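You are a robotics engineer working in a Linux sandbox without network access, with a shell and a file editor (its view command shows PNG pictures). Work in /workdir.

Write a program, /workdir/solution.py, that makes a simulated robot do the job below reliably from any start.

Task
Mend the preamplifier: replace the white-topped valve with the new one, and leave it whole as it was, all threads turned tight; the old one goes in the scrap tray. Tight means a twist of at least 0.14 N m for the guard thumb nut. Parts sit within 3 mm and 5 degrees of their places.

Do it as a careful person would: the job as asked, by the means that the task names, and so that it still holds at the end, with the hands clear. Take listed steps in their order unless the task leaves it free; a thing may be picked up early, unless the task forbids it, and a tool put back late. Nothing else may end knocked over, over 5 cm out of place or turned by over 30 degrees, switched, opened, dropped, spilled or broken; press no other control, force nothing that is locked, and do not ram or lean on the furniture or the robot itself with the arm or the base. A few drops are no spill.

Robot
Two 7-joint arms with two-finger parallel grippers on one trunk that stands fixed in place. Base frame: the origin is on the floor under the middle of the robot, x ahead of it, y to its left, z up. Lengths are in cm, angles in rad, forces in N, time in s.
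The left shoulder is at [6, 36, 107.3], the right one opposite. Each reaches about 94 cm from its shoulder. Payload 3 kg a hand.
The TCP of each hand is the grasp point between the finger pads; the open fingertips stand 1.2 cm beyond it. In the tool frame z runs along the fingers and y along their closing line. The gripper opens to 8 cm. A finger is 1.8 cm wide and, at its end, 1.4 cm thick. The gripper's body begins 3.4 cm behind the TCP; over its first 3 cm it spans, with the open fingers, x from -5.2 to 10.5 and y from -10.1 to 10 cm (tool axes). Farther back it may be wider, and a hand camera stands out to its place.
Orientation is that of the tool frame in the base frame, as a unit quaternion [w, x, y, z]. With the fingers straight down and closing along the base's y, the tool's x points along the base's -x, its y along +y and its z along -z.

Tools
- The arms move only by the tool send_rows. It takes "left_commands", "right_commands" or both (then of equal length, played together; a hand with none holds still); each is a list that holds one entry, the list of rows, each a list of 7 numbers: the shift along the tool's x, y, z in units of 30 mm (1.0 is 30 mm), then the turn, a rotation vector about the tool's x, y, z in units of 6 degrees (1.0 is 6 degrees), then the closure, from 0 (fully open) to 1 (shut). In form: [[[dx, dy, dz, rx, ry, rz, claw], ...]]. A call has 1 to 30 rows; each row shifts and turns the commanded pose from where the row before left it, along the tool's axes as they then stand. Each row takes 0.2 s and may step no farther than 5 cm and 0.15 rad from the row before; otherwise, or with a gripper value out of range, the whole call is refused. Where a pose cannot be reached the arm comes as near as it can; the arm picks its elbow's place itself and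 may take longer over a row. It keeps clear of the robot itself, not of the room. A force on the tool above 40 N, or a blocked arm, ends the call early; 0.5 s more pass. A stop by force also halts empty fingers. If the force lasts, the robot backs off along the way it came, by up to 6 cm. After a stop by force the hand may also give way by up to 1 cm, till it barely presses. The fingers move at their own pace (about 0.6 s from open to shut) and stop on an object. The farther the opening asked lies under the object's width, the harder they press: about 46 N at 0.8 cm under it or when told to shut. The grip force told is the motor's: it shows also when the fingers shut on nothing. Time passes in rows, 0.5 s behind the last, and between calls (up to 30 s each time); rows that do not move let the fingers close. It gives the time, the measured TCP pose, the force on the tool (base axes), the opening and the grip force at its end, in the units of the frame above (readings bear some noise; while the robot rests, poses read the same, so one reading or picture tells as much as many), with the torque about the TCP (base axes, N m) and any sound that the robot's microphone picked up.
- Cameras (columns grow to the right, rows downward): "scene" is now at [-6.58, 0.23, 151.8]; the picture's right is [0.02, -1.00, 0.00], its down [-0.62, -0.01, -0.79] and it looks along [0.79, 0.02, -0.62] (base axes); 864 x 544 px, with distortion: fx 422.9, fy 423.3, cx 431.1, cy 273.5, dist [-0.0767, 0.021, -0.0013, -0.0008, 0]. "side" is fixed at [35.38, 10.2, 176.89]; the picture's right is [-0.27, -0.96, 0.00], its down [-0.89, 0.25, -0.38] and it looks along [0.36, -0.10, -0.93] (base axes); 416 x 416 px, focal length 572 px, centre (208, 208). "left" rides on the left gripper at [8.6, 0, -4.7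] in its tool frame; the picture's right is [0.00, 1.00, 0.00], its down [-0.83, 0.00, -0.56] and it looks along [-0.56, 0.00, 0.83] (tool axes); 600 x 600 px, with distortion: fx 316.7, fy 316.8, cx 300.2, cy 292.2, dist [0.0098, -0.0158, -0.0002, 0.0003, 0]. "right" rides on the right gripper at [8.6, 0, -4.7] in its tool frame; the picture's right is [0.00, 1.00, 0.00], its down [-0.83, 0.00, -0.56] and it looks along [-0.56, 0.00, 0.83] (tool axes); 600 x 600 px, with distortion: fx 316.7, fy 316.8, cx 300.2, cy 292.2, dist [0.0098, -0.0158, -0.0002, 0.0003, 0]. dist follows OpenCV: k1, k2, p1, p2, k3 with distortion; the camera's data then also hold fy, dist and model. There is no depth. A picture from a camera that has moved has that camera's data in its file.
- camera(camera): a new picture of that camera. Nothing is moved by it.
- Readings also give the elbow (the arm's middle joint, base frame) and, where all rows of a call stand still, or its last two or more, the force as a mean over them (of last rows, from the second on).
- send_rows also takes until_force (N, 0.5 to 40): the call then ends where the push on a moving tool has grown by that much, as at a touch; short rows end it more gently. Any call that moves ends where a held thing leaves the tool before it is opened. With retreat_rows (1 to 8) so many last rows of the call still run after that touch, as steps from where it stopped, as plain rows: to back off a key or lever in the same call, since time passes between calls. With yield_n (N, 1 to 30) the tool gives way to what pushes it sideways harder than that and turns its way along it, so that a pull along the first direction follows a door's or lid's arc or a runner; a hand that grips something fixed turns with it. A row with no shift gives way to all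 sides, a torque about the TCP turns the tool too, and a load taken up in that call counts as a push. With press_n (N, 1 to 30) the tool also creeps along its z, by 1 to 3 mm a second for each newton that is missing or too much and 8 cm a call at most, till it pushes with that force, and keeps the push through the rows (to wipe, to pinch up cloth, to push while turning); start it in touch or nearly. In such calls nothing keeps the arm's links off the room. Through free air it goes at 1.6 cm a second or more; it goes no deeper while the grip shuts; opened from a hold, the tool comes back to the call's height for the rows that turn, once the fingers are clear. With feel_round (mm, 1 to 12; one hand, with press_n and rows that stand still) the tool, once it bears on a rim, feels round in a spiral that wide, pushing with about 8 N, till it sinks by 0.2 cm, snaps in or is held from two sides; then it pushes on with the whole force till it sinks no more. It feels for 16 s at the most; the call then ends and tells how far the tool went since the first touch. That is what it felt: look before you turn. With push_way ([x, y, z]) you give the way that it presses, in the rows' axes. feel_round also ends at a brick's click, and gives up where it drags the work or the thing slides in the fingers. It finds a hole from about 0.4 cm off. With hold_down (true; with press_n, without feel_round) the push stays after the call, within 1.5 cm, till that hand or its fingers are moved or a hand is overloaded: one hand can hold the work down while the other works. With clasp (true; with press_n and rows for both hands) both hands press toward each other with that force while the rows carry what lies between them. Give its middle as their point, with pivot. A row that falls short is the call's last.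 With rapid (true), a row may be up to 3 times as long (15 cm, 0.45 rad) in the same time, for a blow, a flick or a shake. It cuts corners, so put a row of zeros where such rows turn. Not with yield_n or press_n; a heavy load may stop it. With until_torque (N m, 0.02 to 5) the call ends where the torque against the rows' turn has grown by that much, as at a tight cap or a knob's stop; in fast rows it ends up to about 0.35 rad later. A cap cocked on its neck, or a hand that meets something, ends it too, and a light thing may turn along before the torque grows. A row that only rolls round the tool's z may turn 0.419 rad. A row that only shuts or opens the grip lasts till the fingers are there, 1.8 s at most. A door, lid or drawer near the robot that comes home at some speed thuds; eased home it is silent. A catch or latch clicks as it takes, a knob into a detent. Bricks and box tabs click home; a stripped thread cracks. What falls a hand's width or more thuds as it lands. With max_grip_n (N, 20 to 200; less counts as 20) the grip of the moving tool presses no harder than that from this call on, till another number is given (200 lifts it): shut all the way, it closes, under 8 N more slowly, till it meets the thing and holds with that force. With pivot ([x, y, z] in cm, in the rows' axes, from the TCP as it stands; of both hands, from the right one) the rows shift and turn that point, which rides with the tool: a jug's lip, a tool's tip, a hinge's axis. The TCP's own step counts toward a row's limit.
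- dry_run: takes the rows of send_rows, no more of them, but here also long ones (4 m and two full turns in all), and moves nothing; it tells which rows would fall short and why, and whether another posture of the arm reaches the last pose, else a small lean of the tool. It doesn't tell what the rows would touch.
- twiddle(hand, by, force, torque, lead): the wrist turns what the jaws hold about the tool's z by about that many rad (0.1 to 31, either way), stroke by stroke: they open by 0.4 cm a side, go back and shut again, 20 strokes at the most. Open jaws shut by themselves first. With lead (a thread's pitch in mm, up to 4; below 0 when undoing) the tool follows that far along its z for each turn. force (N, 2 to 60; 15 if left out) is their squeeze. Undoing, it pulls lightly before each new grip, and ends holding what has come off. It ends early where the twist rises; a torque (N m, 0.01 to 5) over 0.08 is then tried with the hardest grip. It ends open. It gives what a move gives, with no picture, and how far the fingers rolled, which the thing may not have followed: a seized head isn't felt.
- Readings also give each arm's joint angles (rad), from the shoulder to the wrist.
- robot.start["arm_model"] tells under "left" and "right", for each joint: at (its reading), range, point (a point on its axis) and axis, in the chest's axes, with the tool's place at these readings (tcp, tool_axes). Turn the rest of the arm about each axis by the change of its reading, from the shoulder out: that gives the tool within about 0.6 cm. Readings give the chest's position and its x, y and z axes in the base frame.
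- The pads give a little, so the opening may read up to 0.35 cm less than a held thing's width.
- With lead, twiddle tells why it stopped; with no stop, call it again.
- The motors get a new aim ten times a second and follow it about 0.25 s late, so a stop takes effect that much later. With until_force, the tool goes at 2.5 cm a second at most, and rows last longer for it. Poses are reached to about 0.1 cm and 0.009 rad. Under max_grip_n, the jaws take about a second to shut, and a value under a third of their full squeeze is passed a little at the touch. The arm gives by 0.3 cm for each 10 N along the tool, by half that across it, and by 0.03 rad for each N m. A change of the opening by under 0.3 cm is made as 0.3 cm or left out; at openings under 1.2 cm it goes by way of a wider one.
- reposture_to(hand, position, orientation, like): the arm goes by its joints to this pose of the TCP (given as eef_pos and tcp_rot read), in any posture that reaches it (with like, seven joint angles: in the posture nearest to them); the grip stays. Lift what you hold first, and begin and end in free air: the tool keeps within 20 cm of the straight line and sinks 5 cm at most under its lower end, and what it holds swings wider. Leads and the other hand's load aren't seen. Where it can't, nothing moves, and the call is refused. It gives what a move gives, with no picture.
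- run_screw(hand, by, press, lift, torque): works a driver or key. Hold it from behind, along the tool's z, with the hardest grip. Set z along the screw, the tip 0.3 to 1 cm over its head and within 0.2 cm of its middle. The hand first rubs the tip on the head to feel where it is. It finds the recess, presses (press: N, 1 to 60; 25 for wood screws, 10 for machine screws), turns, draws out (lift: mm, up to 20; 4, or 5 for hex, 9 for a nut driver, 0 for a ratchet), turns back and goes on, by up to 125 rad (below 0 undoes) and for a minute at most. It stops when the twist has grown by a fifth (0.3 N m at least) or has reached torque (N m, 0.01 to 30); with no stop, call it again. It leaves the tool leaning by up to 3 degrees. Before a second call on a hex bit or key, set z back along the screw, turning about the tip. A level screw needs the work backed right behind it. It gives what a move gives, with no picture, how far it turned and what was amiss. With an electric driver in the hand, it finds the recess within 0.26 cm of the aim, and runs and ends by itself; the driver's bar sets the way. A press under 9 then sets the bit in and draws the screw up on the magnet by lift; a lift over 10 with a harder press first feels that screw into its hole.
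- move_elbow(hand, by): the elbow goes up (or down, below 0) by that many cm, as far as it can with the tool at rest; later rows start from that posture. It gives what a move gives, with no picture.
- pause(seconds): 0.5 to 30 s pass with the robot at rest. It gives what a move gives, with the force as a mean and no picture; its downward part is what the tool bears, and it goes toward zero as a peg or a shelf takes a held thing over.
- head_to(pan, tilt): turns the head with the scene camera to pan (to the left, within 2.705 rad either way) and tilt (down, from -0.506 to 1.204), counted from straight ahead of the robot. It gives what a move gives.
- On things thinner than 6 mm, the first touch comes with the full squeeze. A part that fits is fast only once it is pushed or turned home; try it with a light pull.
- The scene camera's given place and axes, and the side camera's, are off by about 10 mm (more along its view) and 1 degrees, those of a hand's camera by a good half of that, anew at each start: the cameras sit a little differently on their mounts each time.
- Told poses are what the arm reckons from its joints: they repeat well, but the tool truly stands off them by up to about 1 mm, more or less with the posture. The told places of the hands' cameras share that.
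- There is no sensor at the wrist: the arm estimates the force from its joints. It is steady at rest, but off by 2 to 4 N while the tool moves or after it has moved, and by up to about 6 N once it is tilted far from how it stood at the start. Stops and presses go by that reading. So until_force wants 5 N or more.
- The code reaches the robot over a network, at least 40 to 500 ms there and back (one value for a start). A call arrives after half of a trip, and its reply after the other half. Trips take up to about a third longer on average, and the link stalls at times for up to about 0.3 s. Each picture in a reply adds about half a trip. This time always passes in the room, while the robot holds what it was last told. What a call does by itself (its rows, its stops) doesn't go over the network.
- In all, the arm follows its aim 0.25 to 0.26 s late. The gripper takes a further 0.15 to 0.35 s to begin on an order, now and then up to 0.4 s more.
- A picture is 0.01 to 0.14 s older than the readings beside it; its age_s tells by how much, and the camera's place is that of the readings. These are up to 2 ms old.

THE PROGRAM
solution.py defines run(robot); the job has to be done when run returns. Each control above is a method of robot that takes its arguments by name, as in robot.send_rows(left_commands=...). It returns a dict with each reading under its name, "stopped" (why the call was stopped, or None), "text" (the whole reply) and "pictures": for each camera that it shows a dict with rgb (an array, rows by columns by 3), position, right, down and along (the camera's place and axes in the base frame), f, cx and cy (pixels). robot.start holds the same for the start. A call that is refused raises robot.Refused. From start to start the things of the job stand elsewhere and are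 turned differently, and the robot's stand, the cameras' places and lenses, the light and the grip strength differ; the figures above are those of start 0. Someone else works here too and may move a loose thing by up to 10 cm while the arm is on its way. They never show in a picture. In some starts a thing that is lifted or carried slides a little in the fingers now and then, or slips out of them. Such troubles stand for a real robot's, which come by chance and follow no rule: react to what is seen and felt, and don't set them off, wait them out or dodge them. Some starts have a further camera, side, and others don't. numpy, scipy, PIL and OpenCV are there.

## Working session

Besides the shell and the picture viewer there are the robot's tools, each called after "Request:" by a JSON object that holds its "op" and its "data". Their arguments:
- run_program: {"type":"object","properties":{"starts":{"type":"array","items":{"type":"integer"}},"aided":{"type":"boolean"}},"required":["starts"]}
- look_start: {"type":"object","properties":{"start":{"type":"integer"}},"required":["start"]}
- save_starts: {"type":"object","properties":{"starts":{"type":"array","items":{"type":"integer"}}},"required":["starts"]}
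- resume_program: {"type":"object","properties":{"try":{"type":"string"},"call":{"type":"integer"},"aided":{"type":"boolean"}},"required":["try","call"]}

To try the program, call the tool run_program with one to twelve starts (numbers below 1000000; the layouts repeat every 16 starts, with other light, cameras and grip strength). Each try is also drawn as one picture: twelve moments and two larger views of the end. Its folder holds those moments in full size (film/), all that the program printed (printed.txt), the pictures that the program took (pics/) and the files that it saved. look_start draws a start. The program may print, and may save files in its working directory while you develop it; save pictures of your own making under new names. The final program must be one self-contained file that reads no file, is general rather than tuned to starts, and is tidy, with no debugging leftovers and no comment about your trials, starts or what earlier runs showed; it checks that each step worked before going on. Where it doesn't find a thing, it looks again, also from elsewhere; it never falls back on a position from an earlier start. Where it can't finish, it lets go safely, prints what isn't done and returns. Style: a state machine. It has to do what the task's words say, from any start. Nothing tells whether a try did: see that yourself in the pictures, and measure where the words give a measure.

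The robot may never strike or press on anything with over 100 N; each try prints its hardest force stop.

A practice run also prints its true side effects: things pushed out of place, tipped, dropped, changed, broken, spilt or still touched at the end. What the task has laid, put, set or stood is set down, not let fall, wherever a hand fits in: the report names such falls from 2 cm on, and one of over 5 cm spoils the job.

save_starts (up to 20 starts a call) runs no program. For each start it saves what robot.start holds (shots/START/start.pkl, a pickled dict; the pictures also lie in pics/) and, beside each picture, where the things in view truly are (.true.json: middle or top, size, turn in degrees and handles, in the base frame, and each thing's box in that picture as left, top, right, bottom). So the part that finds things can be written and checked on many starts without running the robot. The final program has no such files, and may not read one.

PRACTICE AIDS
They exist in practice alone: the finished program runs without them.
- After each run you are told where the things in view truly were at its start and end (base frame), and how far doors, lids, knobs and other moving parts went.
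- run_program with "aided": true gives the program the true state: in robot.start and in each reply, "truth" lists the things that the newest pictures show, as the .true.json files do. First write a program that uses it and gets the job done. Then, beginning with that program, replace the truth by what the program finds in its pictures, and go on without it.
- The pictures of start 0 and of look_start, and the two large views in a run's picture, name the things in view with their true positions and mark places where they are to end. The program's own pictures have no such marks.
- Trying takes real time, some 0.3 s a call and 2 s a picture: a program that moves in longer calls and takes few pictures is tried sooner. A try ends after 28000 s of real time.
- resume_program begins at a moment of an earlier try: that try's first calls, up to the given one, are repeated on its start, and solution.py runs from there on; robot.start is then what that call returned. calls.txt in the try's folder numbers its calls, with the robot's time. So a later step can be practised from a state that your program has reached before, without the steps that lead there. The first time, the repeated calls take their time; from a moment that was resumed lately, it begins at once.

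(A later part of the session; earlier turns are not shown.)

Request:
{"op": "run_program", "data": {"starts": [56,57,58,59,60,61,62,63,64,65,66,70], "aided": true}}

```text
start 56: the program ran to its end; ended at 1261 s after 308 calls; force stops 0; side effects: none; picture: runs/038_start56/film.png
truly, at the start (base frame, cm): guard plate middle [76.1, 15.0, 93.9], turned -90.0 degrees; valve middle [77.5, 40.3, 81.5], turned 158.0 degrees; valve shield middle [76.1, 15.0, 88.8], turned -90.0 degrees; guard thumb nut middle [76.1, 20.6, 95.1], turned -90.0 degrees; guard thumb nut middle [76.1, 9.4, 95.1], turned -90.0 degrees; white-topped valve middle [76.1, 15.0, 88.7], turned -90.0 degrees; scrap tray top [78.3, -19.1, 80.4], turned -95.0 degrees; scrap tray middle [78.3, -19.1, 81.2], turned -95.0 degrees; pencil middle [97.3, -13.4, 88.9], turned -29.0 degrees; pen middle [97.6, -16.5, 87.5], turned 29.0 degrees; pen middle [99.9, -17.8, 87.5], turned 91.0 degrees
truly, at the end (base frame, cm): guard plate middle [76.1, 15.0, 93.9], turned -90.0 degrees; valve middle [76.0, 15.0, 88.7], turned -88.0 degrees; valve shield middle [76.0, 15.0, 88.8], turned -92.0 degrees; guard thumb nut middle [76.0, 20.6, 95.1], turned 84.0 degrees; guard thumb nut middle [76.0, 9.4, 95.1], turned 71.0 degrees; white-topped valve middle [78.2, -18.9, 81.9], turned 172.0 degrees; scrap tray top [78.3, -19.2, 80.4], turned -95.0 degrees
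truly, parts that move: top sideboard drawer slides from 0 (shut) to 308 (open) mm: 0 at the start, 0 to 0 on the way, 0 at the end; left sideboard door turns from 0 (shut) to 108 (open) degrees: 0 at the start, 0 to 0 on the way, 0 at the end
Trying to stand the new valve in the holder: not where it was: the new valve
Trying to stand the new valve in the holder: not where it was: the new valve
The preamplifier is mended.

start 57: the program ran to its end; ended at 1409 s after 307 calls; force stops 0; side effects: none; picture: runs/038_start57/film.png
truly, at the start (base frame, cm): guard plate middle [71.1, 0.0, 93.9], turned -90.0 degrees; valve middle [72.3, 26.4, 81.5], turned 35.0 degrees; valve shield middle [71.1, 0.0, 88.8], turned -90.0 degrees; guard thumb nut middle [71.1, 5.6, 95.1], turned -90.0 degrees; guard thumb nut middle [71.1, -5.6, 95.1], turned -90.0 degrees; white-topped valve middle [71.1, 0.0, 88.7], turned -90.0 degrees; scrap tray top [72.6, -24.3, 80.4], turned -127.0 degrees; scrap tray middle [72.6, -24.3, 81.2], turned -127.0 degrees; pencil middle [92.3, -28.4, 88.9], turned -29.0 degrees; valve preamplifier middle [72.3, 0.0, 87.7], turned -90.0 degrees; valve holder middle [73.6, 13.5, 81.0], turned -111.0 degrees; pen middle [92.6, -31.5, 87.5], turned 29.0 degrees; marker pen middle [95.3, -28.3, 87.1], turned 17.0 degrees; pen middle [94.9, -32.8, 87.5], turned 91.0 degrees; pen middle [97.5, -28.6, 87.5], turned -152.0 degrees; pencil middle [97.8, -31.6, 88.9], turned 150.0 degrees
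truly, at the end (base frame, cm): guard plate middle [71.1, 0.1, 93.9], turned -90.0 degrees; valve middle [71.0, 0.0, 88.7], turned -91.0 degrees; valve shield middle [71.0, 0.0, 88.8], turned -91.0 degrees; guard thumb nut middle [71.0, 5.6, 95.1], turned 104.0 degrees; guard thumb nut middle [71.0, -5.6, 95.1], turned 139.0 degrees; white-topped valve middle [72.6, -24.2, 81.9], turned 145.0 degrees; scrap tray top [72.6, -24.3, 80.4], turned -127.0 degrees
truly, parts that move: top sideboard drawer slides from 0 (shut) to 308 (open) mm: 0 at the start, 0 to 0 on the way, 0 at the end; left sideboard door turns from 0 (shut) to 108 (open) degrees: 0 at the start, 0 to 0 on the way, 0 at the end
The preamplifier is mended.

start 58: the program ran to its end; ended at 1240 s after 401 calls; force stops 1, the hardest at 40 N; side effects: none; picture: runs/038_start58/film.png
truly, at the start (base frame, cm): guard plate middle [71.1, 10.0, 93.9], turned -90.0 degrees; valve middle [67.6, 26.2, 81.5], turned -55.0 degrees; valve shield middle [71.1, 10.0, 88.8], turned -90.0 degrees; guard thumb nut middle [71.1, 15.6, 95.1], turned -90.0 degrees; guard thumb nut middle [71.1, 4.4, 95.1], turned -90.0 degrees; white-topped valve middle [71.1, 10.0, 88.7], turned -90.0 degrees; scrap tray top [79.2, -18.2, 80.4], turned -88.0 degrees; valve holder middle [72.7, 25.1, 81.0], turned -57.0 degrees
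truly, at the end (base frame, cm): guard plate middle [70.0, 34.1, 81.8], turned -39.0 degrees; valve middle [71.0, 10.0, 88.7], turned -90.0 degrees; valve shield middle [71.0, 10.0, 88.8], turned -89.0 degrees; guard thumb nut middle [69.2, 34.6, 80.7], turned 149.0 degrees; guard thumb nut middle [69.2, -5.0, 80.7], turned -49.0 degrees; white-topped valve middle [79.6, -18.2, 81.9], turned 156.0 degrees; scrap tray top [79.2, -18.2, 80.4], turned -88.0 degrees
truly, parts that move: top sideboard drawer slides from 0 (shut) to 308 (open) mm: 0 at the start, 0 to 0 on the way, 0 at the end; left sideboard door turns from 0 (shut) to 108 (open) degrees: 0 at the start, 0 to 0 on the way, 0 at the end
Trying to put the guard plate back: the left arm was stopped: stopped in row 4 (left hand): the held thing left the tool; the commanded pose is now the measured one
Trying to put the guard plate back: not to be found: the guard plate
Trying to put the guard plate back: not to be found: the guard plate
Trying to put the guard plate back: not to be found: the guard plate
Trying to put the guard plate back: not to be found: the guard plate
Trying to put the guard plate back: not to be found: the guard plate
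Trying to put the guard plate back: not to be found: the guard plate
Trying to put the guard plate back: not to be found: the guard plate
Trying to put the guard plate back: not to be found: the guard plate
Trying to put the guard plate back: not to be found: the guard plate
Trying to put the guard plate back: not to be found: the guard plate
Trying to put the guard plate back: not to be found: the guard plate
Trying to put the guard plate back: not to be found: the guard plate
Trying to put the guard plate back: not to be found: the guard plate
Trying to put the guard plate back: not to be found: the guard plate
Not done: put the guard plate back; tighten the thumb nuts; check the work

start 59: the program ran to its end; ended at 1264 s after 280 calls; force stops 0; side effects: none; picture: runs/038_start59/film.png
truly, at the start (base frame, cm): guard plate middle [61.1, 15.0, 93.9], turned -90.0 degrees; valve middle [57.0, 34.7, 81.5], turned -49.0 degrees; valve shield middle [61.1, 15.0, 88.8], turned -90.0 degrees; guard thumb nut middle [61.1, 20.6, 95.1], turned -90.0 degrees; guard thumb nut middle [61.1, 9.4, 95.1], turned -90.0 degrees; white-topped valve middle [61.1, 15.0, 88.7], turned -90.0 degrees; scrap tray top [64.0, -20.1, 80.4], turned -67.0 degrees; valve preamplifier middle [62.3, 15.0, 87.7], turned -90.0 degrees; valve holder middle [65.8, 31.7, 81.0], turned -103.0 degrees; scrap tray middle [64.0, -20.1, 81.2], turned -67.0 degrees
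truly, at the end (base frame, cm): guard plate middle [61.0, 15.1, 93.9], turned -90.0 degrees; valve middle [61.0, 15.0, 88.7], turned -91.0 degrees; valve shield middle [61.0, 15.0, 88.8], turned -91.0 degrees; guard thumb nut middle [61.0, 20.6, 95.1], turned 120.0 degrees; guard thumb nut middle [60.9, 9.4, 95.1], turned 91.0 degrees; white-topped valve middle [65.0, -19.8, 81.9], turned -153.0 degrees; scrap tray top [64.0, -20.1, 80.4], turned -67.0 degrees; valve holder middle [65.8, 31.6, 81.0], turned -103.0 degrees; valve preamplifier middle [62.1, 15.0, 87.7], turned -90.0 degrees; scrap tray middle [64.0, -20.1, 81.2], turned -67.0 degrees
truly, parts that move: top sideboard drawer slides from 0 (shut) to 308 (open) mm: 0 at the start, 0 to 0 on the way, 0 at the end; left sideboard door turns from 0 (shut) to 108 (open) degrees: 0 at the start, 0 to 0 on the way, 0 at the end
The preamplifier is mended.

start 60: the program ran to its end; ended at 1197 s after 277 calls; force stops 0; side effects: none; picture: runs/038_start60/film.png
truly, at the start (base frame, cm): guard plate middle [76.1, 10.0, 93.9], turned -90.0 degrees; valve middle [74.8, 32.5, 81.5], turned -104.0 degrees; valve shield middle [76.1, 10.0, 88.8], turned -90.0 degrees; guard thumb nut middle [76.1, 15.6, 95.1], turned -90.0 degrees; guard thumb nut middle [76.1, 4.4, 95.1], turned -90.0 degrees; white-topped valve middle [76.1, 10.0, 88.7], turned -90.0 degrees; scrap tray top [75.9, -13.8, 80.4], turned -89.0 degrees; scrap tray middle [75.9, -13.8, 81.2], turned -89.0 degrees; valve holder middle [77.4, 23.7, 81.0], turned -104.0 degrees
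truly, at the end (base frame, cm): guard plate middle [76.0, 10.0, 93.9], turned -89.0 degrees; valve middle [76.0, 10.0, 88.7], turned -90.0 degrees; valve shield middle [76.0, 10.0, 88.8], turned -89.0 degrees; guard thumb nut middle [76.0, 15.6, 95.1], turned 117.0 degrees; guard thumb nut middle [76.0, 4.4, 95.1], turned 38.0 degrees; white-topped valve middle [75.9, -13.9, 81.9], turned -176.0 degrees; scrap tray top [75.9, -13.8, 80.4], turned -89.0 degrees
truly, parts that move: top sideboard drawer slides from 0 (shut) to 308 (open) mm: 0 at the start, 0 to 0 on the way, 0 at the end; left sideboard door turns from 0 (shut) to 108 (open) degrees: 0 at the start, 0 to 0 on the way, 0 at the end
The preamplifier is mended.

start 61: the program ran to its end; ended at 1015 s after 342 calls; force stops 1, the hardest at 40 N; side effects: none; picture: runs/038_start61/film.png
truly, at the start (base frame, cm): guard plate middle [71.1, 15.0, 93.9], turned -90.0 degrees; valve middle [69.2, 39.5, 81.5], turned 82.0 degrees; valve shield middle [71.1, 15.0, 88.8], turned -90.0 degrees; guard thumb nut middle [71.1, 20.6, 95.1], turned -90.0 degrees; guard thumb nut middle [71.1, 9.4, 95.1], turned -90.0 degrees; white-topped valve middle [71.1, 15.0, 88.7], turned -90.0 degrees; scrap tray top [73.6, -19.8, 80.4], turned -57.0 degrees; scrap tray middle [73.6, -19.8, 81.2], turned -57.0 degrees; pencil middle [92.3, -13.4, 88.9], turned -29.0 degrees; pen middle [92.6, -16.5, 87.5], turned 29.0 degrees; pen middle [94.9, -17.8, 87.5], turned 91.0 degrees; marker pen middle [95.3, -13.3, 87.1], turned 17.0 degrees; pencil middle [97.8, -16.5, 88.9], turned 150.0 degrees; pen middle [97.5, -13.6, 87.5], turned -152.0 degrees; pen pot middle [95.1, -15.0, 84.9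], turned -90.0 degrees; valve preamplifier middle [72.3, 15.0, 87.7], turned -90.0 degrees
truly, at the end (base frame, cm): guard plate middle [70.9, 15.1, 93.9], turned -92.0 degrees; valve middle [70.9, 15.2, 88.7], turned -92.0 degrees; valve shield middle [70.9, 15.2, 88.8], turned -90.0 degrees; guard thumb nut middle [69.3, 39.0, 80.7], turned 162.0 degrees; guard thumb nut middle [66.2, 5.5, 81.0], turned -129.0 degrees; white-topped valve middle [73.6, -20.2, 81.9], turned -148.0 degrees; scrap tray top [73.6, -19.8, 80.4], turned -57.0 degrees
truly, parts that move: top sideboard drawer slides from 0 (shut) to 308 (open) mm: 0 at the start, 0 to 0 on the way, 0 at the end; left sideboard door turns from 0 (shut) to 108 (open) degrees: 0 at the start, 0 to 0 on the way, 0 at the end
Trying to put the guard plate back: the fingers shut to 5.3 cm, which is not the guard plate
Trying to tighten the thumb nuts: the left arm was stopped: stopped in row 6 (left hand): the held thing left the tool; the commanded pose is now the measured one
Trying to tighten the thumb nuts: the right nut can't be reached
Trying to tighten the thumb nuts: the right nut can't be reached
Trying to tighten the thumb nuts: the right nut can't be reached
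Trying to tighten the thumb nuts: the right nut can't be reached
Trying to tighten the thumb nuts: the right nut can't be reached
Trying to tighten the thumb nuts: the right nut can't be reached
Trying to tighten the thumb nuts: the right nut can't be reached
Trying to tighten the thumb nuts: the right nut can't be reached
Trying to tighten the thumb nuts: the right nut can't be reached
Trying to tighten the thumb nuts: the right nut can't be reached
Trying to tighten the thumb nuts: the right nut can't be reached
Trying to tighten the thumb nuts: the right nut can't be reached
Trying to tighten the thumb nuts: the right nut can't be reached
Trying to tighten the thumb nuts: the right nut can't be reached
Not done: tighten the thumb nuts; check the work

start 62: the program ran to its end; ended at 1233 s after 273 calls; force stops 0; side effects: none; picture: runs/038_start62/film.png
truly, at the start (base frame, cm): guard plate middle [71.1, 5.0, 93.9], turned -90.0 degrees; valve middle [66.9, 29.1, 81.5], turned -103.0 degrees; valve shield middle [71.1, 5.0, 88.8], turned -90.0 degrees; guard thumb nut middle [71.1, 10.6, 95.1], turned -90.0 degrees; guard thumb nut middle [71.1, -0.6, 95.1], turned -90.0 degrees; white-topped valve middle [71.1, 5.0, 88.7], turned -90.0 degrees; scrap tray top [70.6, -17.0, 80.4], turned -94.0 degrees; scrap tray middle [70.6, -17.0, 81.2], turned -94.0 degrees; valve holder middle [71.5, 19.1, 81.0], turned -114.0 degrees
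truly, at the end (base frame, cm): guard plate middle [71.0, 4.9, 93.9], turned -89.0 degrees; valve middle [71.0, 5.0, 88.7], turned -89.0 degrees; valve shield middle [71.0, 5.0, 88.8], turned -88.0 degrees; guard thumb nut middle [71.0, 10.6, 95.1], turned -107.0 degrees; guard thumb nut middle [71.0, -0.6, 95.1], turned -108.0 degrees; white-topped valve middle [70.6, -17.2, 81.9], turned 180.0 degrees; scrap tray top [70.6, -17.0, 80.4], turned -94.0 degrees
truly, parts that move: top sideboard drawer slides from 0 (shut) to 308 (open) mm: 0 at the start, 0 to 0 on the way, 0 at the end; left sideboard door turns from 0 (shut) to 108 (open) degrees: 0 at the start, 0 to 0 on the way, 0 at the end
The preamplifier is mended.

start 63: the program ran to its end; ended at 1060 s after 332 calls; force stops 0; side effects: none; picture: runs/038_start63/film.png
truly, at the start (base frame, cm): guard plate middle [76.1, 5.0, 93.9], turned -90.0 degrees; valve middle [83.9, 19.6, 81.5], turned -57.0 degrees; valve shield middle [76.1, 5.0, 88.8], turned -90.0 degrees; guard thumb nut middle [76.1, 10.6, 95.1], turned -90.0 degrees; guard thumb nut middle [76.1, -0.6, 95.1], turned -90.0 degrees; white-topped valve middle [76.1, 5.0, 88.7], turned -90.0 degrees; scrap tray top [75.3, -17.0, 80.4], turned -91.0 degrees; scrap tray middle [75.3, -17.0, 81.2], turned -91.0 degrees; valve holder middle [76.0, 23.2, 81.0], turned -96.0 degrees
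truly, at the end (base frame, cm): guard plate middle [85.4, 53.0, 80.5], turned 0.0 degrees; valve middle [76.0, 5.0, 88.7], turned -89.0 degrees; valve shield middle [76.0, 5.0, 88.8], turned -89.0 degrees; guard thumb nut middle [74.4, 34.0, 80.7], turned 141.0 degrees; guard thumb nut middle [76.3, -33.9, 80.7], turned 90.0 degrees; white-topped valve middle [75.2, -17.2, 81.9], turned -178.0 degrees; scrap tray top [75.3, -17.0, 80.4], turned -91.0 degrees
truly, parts that move: top sideboard drawer slides from 0 (shut) to 308 (open) mm: 0 at the start, 0 to 0 on the way, 0 at the end; left sideboard door turns from 0 (shut) to 108 (open) degrees: 0 at the start, 0 to 0 on the way, 0 at the end
Trying to stand the new valve in the holder: not where it was: the new valve
Trying to stand the new valve in the holder: not where it was: the new valve
Trying to stand the new valve in the holder: not where it was: the new valve
Trying to put the guard plate back: not where it was: the guard plate
Trying to put the guard plate back: not where it was: the guard plate
Trying to put the guard plate back: the guard plate can't be reached
Trying to put the guard plate back: the guard plate can't be reached
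Trying to put the guard plate back: the guard plate can't be reached
Trying to put the guard plate back: the guard plate can't be reached
Trying to put the guard plate back: the guard plate can't be reached
Trying to put the guard plate back: the guard plate can't be reached
Trying to put the guard plate back: the guard plate can't be reached
Trying to put the guard plate back: the guard plate can't be reached
Trying to put the guard plate back: the guard plate can't be reached
Trying to put the guard plate back: the guard plate can't be reached
Trying to put the guard plate back: the guard plate can't be reached
Trying to put the guard plate back: the guard plate can't be reached
Trying to put the guard plate back: the guard plate can't be reached
Not done: put the guard plate back; tighten the thumb nuts; check the work

start 64: the program ran to its end; ended at 1218 s after 277 calls; force stops 0; side effects: none; picture: runs/038_start64/film.png
truly, at the start (base frame, cm): guard plate middle [76.1, 5.0, 93.9], turned -90.0 degrees; valve middle [73.6, 22.3, 81.5], turned 145.0 degrees; valve shield middle [76.1, 5.0, 88.8], turned -90.0 degrees; guard thumb nut middle [76.1, 10.6, 95.1], turned -90.0 degrees; guard thumb nut middle [76.1, -0.6, 95.1], turned -90.0 degrees; white-topped valve middle [76.1, 5.0, 88.7], turned -90.0 degrees; scrap tray top [77.2, -16.3, 80.4], turned -98.0 degrees; scrap tray middle [77.2, -16.3, 81.2], turned -98.0 degrees; pencil middle [97.3, -23.4, 88.9], turned -29.0 degrees; pen middle [97.6, -26.5, 87.5], turned 29.0 degrees; pen middle [99.9, -27.8, 87.5], turned 91.0 degrees; marker pen middle [100.3, -23.3, 87.1], turned 17.0 degrees
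truly, at the end (base frame, cm): guard plate middle [75.8, 5.0, 93.9], turned -92.0 degrees; valve middle [75.8, 5.0, 88.7], turned -92.0 degrees; valve shield middle [75.8, 5.0, 88.8], turned -90.0 degrees; guard thumb nut middle [76.0, 10.6, 95.1], turned 116.0 degrees; guard thumb nut middle [75.6, -0.6, 95.1], turned 34.0 degrees; white-topped valve middle [77.1, -15.7, 81.9], turned 174.0 degrees; scrap tray top [77.2, -16.3, 80.4], turned -98.0 degrees
truly, parts that move: top sideboard drawer slides from 0 (shut) to 308 (open) mm: 0 at the start, 0 to 0 on the way, 0 at the end; left sideboard door turns from 0 (shut) to 108 (open) degrees: 0 at the start, 0 to 0 on the way, 0 at the end
The preamplifier is mended.

start 65: the program ran to its end; ended at 1232 s after 294 calls; force stops 0; side effects: none; picture: runs/038_start65/film.png
truly, at the start (base frame, cm): guard plate middle [66.1, 20.0, 93.9], turned -90.0 degrees; valve middle [69.1, 39.4, 81.5], turned 94.0 degrees; valve shield middle [66.1, 20.0, 88.8], turned -90.0 degrees; guard thumb nut middle [66.1, 25.6, 95.1], turned -90.0 degrees; guard thumb nut middle [66.1, 14.4, 95.1], turned -90.0 degrees; white-topped valve middle [66.1, 20.0, 88.7], turned -90.0 degrees; scrap tray top [69.1, -13.7, 80.4], turned -62.0 degrees; valve holder middle [69.3, 33.9, 81.0], turned -123.0 degrees; valve preamplifier middle [67.3, 20.0, 87.7], turned -90.0 degrees; scrap tray middle [69.1, -13.7, 81.2], turned -62.0 degrees; pencil middle [87.3, -8.4, 88.9], turned -29.0 degrees; pen middle [87.6, -11.5, 87.5], turned 29.0 degrees; pen middle [89.9, -12.8, 87.5], turned 91.0 degrees; marker pen middle [90.3, -8.3, 87.1], turned 17.0 degrees; preamplifier leaflet middle [87.0, 19.6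, 93.3], turned -90.0 degrees; pencil middle [92.8, -11.5, 88.9], turned 150.0 degrees
truly, at the end (base frame, cm): guard plate middle [65.9, 20.1, 93.9], turned -90.0 degrees; valve middle [65.9, 20.0, 88.7], turned -90.0 degrees; valve shield middle [65.9, 20.0, 88.8], turned -92.0 degrees; guard thumb nut middle [65.9, 25.6, 95.1], turned 82.0 degrees; guard thumb nut middle [65.9, 14.4, 95.1], turned 60.0 degrees; white-topped valve middle [69.1, -13.6, 81.9], turned -156.0 degrees; scrap tray top [69.1, -13.7, 80.4], turned -62.0 degrees; valve holder middle [69.2, 33.9, 81.0], turned -123.0 degrees; valve preamplifier middle [67.1, 20.0, 87.7], turned -90.0 degrees
truly, parts that move: top sideboard drawer slides from 0 (shut) to 308 (open) mm: 0 at the start, 0 to 0 on the way, 0 at the end; left sideboard door turns from 0 (shut) to 108 (open) degrees: 0 at the start, 0 to 0 on the way, 0 at the end
Trying to take off the guard plate: the left arm was stopped: stopped in row 3 (left hand): the held thing left the tool; the commanded pose is now the measured one
The preamplifier is mended.

start 66: the program ran to its end; ended at 428 s after 146 calls; force stops 0; side effects: none; picture: runs/038_start66/film.png
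truly, at the start (base frame, cm): guard plate middle [76.1, 5.0, 93.9], turned -90.0 degrees; valve middle [81.5, 25.0, 81.5], turned -130.0 degrees; valve shield middle [76.1, 5.0, 88.8], turned -90.0 degrees; guard thumb nut middle [76.1, 10.6, 95.1], turned -90.0 degrees; guard thumb nut middle [76.1, -0.6, 95.1], turned -90.0 degrees; white-topped valve middle [76.1, 5.0, 88.7], turned -90.0 degrees; scrap tray top [77.5, -22.2, 80.4], turned -76.0 degrees; scrap tray middle [77.5, -22.2, 81.2], turned -76.0 degrees; valve holder middle [74.7, 23.6, 81.0], turned -117.0 degrees
truly, at the end (base frame, cm): guard plate middle [76.1, 5.0, 93.9], turned -90.0 degrees; valve middle [81.5, 25.0, 81.5], turned -130.0 degrees; valve shield middle [76.1, 5.0, 88.8], turned -90.0 degrees; guard thumb nut middle [76.1, 10.6, 95.1], turned -90.0 degrees; guard thumb nut middle [76.1, -0.6, 95.1], turned -90.0 degrees; white-topped valve middle [76.1, 5.0, 88.7], turned -90.0 degrees; scrap tray top [77.5, -22.2, 80.4], turned -76.0 degrees
truly, parts that move: top sideboard drawer slides from 0 (shut) to 308 (open) mm: 0 at the start, 0 to 0 on the way, 0 at the end; left sideboard door turns from 0 (shut) to 108 (open) degrees: 0 at the start, 0 to 0 on the way, 0 at the end
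Trying to stand the new valve in the holder: not where it was: the new valve
Trying to stand the new valve in the holder: not where it was: the new valve
Trying to stand the new valve in the holder: not where it was: the new valve
Trying to stand the new valve in the holder: not where it was: the new valve
Trying to stand the new valve in the holder: the new valve can't be reached
Trying to stand the new valve in the holder: the new valve can't be reached
Trying to stand the new valve in the holder: the new valve can't be reached
Trying to stand the new valve in the holder: the new valve can't be reached
Trying to stand the new valve in the holder: the new valve can't be reached
Trying to stand the new valve in the holder: the new valve can't be reached
Trying to stand the new valve in the holder: the new valve can't be reached
Trying to stand the new valve in the holder: the new valve can't be reached
Trying to stand the new valve in the holder: the new valve can't be reached
Trying to stand the new valve in the holder: the new valve can't be reached
Trying to stand the new valve in the holder: the new valve can't be reached
Not done: stand the new valve in the holder; undo the thumb nuts; take off the guard plate; take off the shield; put the old valve in the scrap tray; fit the new valve; put the shield back; put the guard plate back; tighten the thumb nuts; check the work

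start 70: the program ran to its end; ended at 1359 s after 335 calls; force stops 0; side effects: none; picture: runs/038_start70/film.png
truly, at the start (base frame, cm): guard plate middle [71.1, 10.0, 93.9], turned -90.0 degrees; valve middle [71.9, 20.4, 81.5], turned 56.0 degrees; valve shield middle [71.1, 10.0, 88.8], turned -90.0 degrees; guard thumb nut middle [71.1, 15.6, 95.1], turned -90.0 degrees; guard thumb nut middle [71.1, 4.4, 95.1], turned -90.0 degrees; white-topped valve middle [71.1, 10.0, 88.7], turned -90.0 degrees; scrap tray top [83.6, -18.5, 80.4], turned -100.0 degrees; valve holder middle [73.1, 26.3, 81.0], turned -122.0 degrees; valve preamplifier middle [72.3, 10.0, 87.7], turned -90.0 degrees; scrap tray middle [83.6, -18.5, 81.2], turned -100.0 degrees; pencil middle [92.3, -18.4, 88.9], turned -29.0 degrees; pen middle [92.6, -21.5, 87.5], turned 29.0 degrees
truly, at the end (base frame, cm): guard plate middle [70.8, 10.0, 93.9], turned -90.0 degrees; valve middle [70.8, 10.0, 88.7], turned -91.0 degrees; valve shield middle [70.8, 10.0, 88.8], turned -89.0 degrees; guard thumb nut middle [70.8, 15.6, 95.1], turned 115.0 degrees; guard thumb nut middle [70.8, 4.4, 95.1], turned 56.0 degrees; white-topped valve middle [84.2, -18.5, 81.9], turned 146.0 degrees; scrap tray top [83.6, -18.5, 80.4], turned -100.0 degrees
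truly, parts that move: top sideboard drawer slides from 0 (shut) to 308 (open) mm: 0 at the start, 0 to 0 on the way, 0 at the end; left sideboard door turns from 0 (shut) to 108 (open) degrees: 0 at the start, 0 to 0 on the way, 0 at the end
The preamplifier is mended.
```

```bash
cd /workdir && wc -l src/*.py && ls dev runs | head -120
```

```text
    14 src/00_head.py
   234 src/10_geometry.py
   136 src/15_parts.py
   255 src/20_vision.py
   231 src/30_arm.py
   209 src/40_room.py
   501 src/50_skills.py
   558 src/60_job.py
  2138 total
dev:
arm_old.py
build.sh
cal.pkl
ds.py
exp.py
geo_fit.py
hooks.py
kin.py
lg.sh
lib0.py
mk.py
mont.py
off.py
plan.py
replay.py
resume.txt
slides.py
st
sub.py
t_hold.py
things.pkl
v.py
vis.py
x.py
x_drag.py
x_topple.py

runs:
002_start0
003_start5
004_start5
005_start5
006_start5
007_start5
008_start5
009_start5
010_start5
011_start5
012_start5
013_start5
014_start5
015_start5
016_start22
016_start31
017_start16
017_start17
017_start18
017_start19
017_start20
017_start21
017_start23
018_start24
018_start25
018_start26
018_start27
018_start28
018_start29
018_start30
019_start5
020_start5
021_start5
022_start3
023_start3
024_start3
025_start3
026_start3
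027_start0
027_start3
028_start32
028_start33
028_start34
028_start35
028_start36
028_start37
028_start38
028_start39
028_start40
028_start41
028_start42
028_start43
029_start32
030_start44
030_start45
030_start46
030_start47
030_start48
030_start49
030_start50
030_start51
030_start52
030_start53
030_start54
030_start55
031_start51
032_start48
033_start54
034_start54
035_start54
036_start48
037_start48
038_start56
038_start57
038_start58
038_start59
038_start60
038_start61
038_start62
038_start63
038_start64
038_start65
038_start66
038_start70
```

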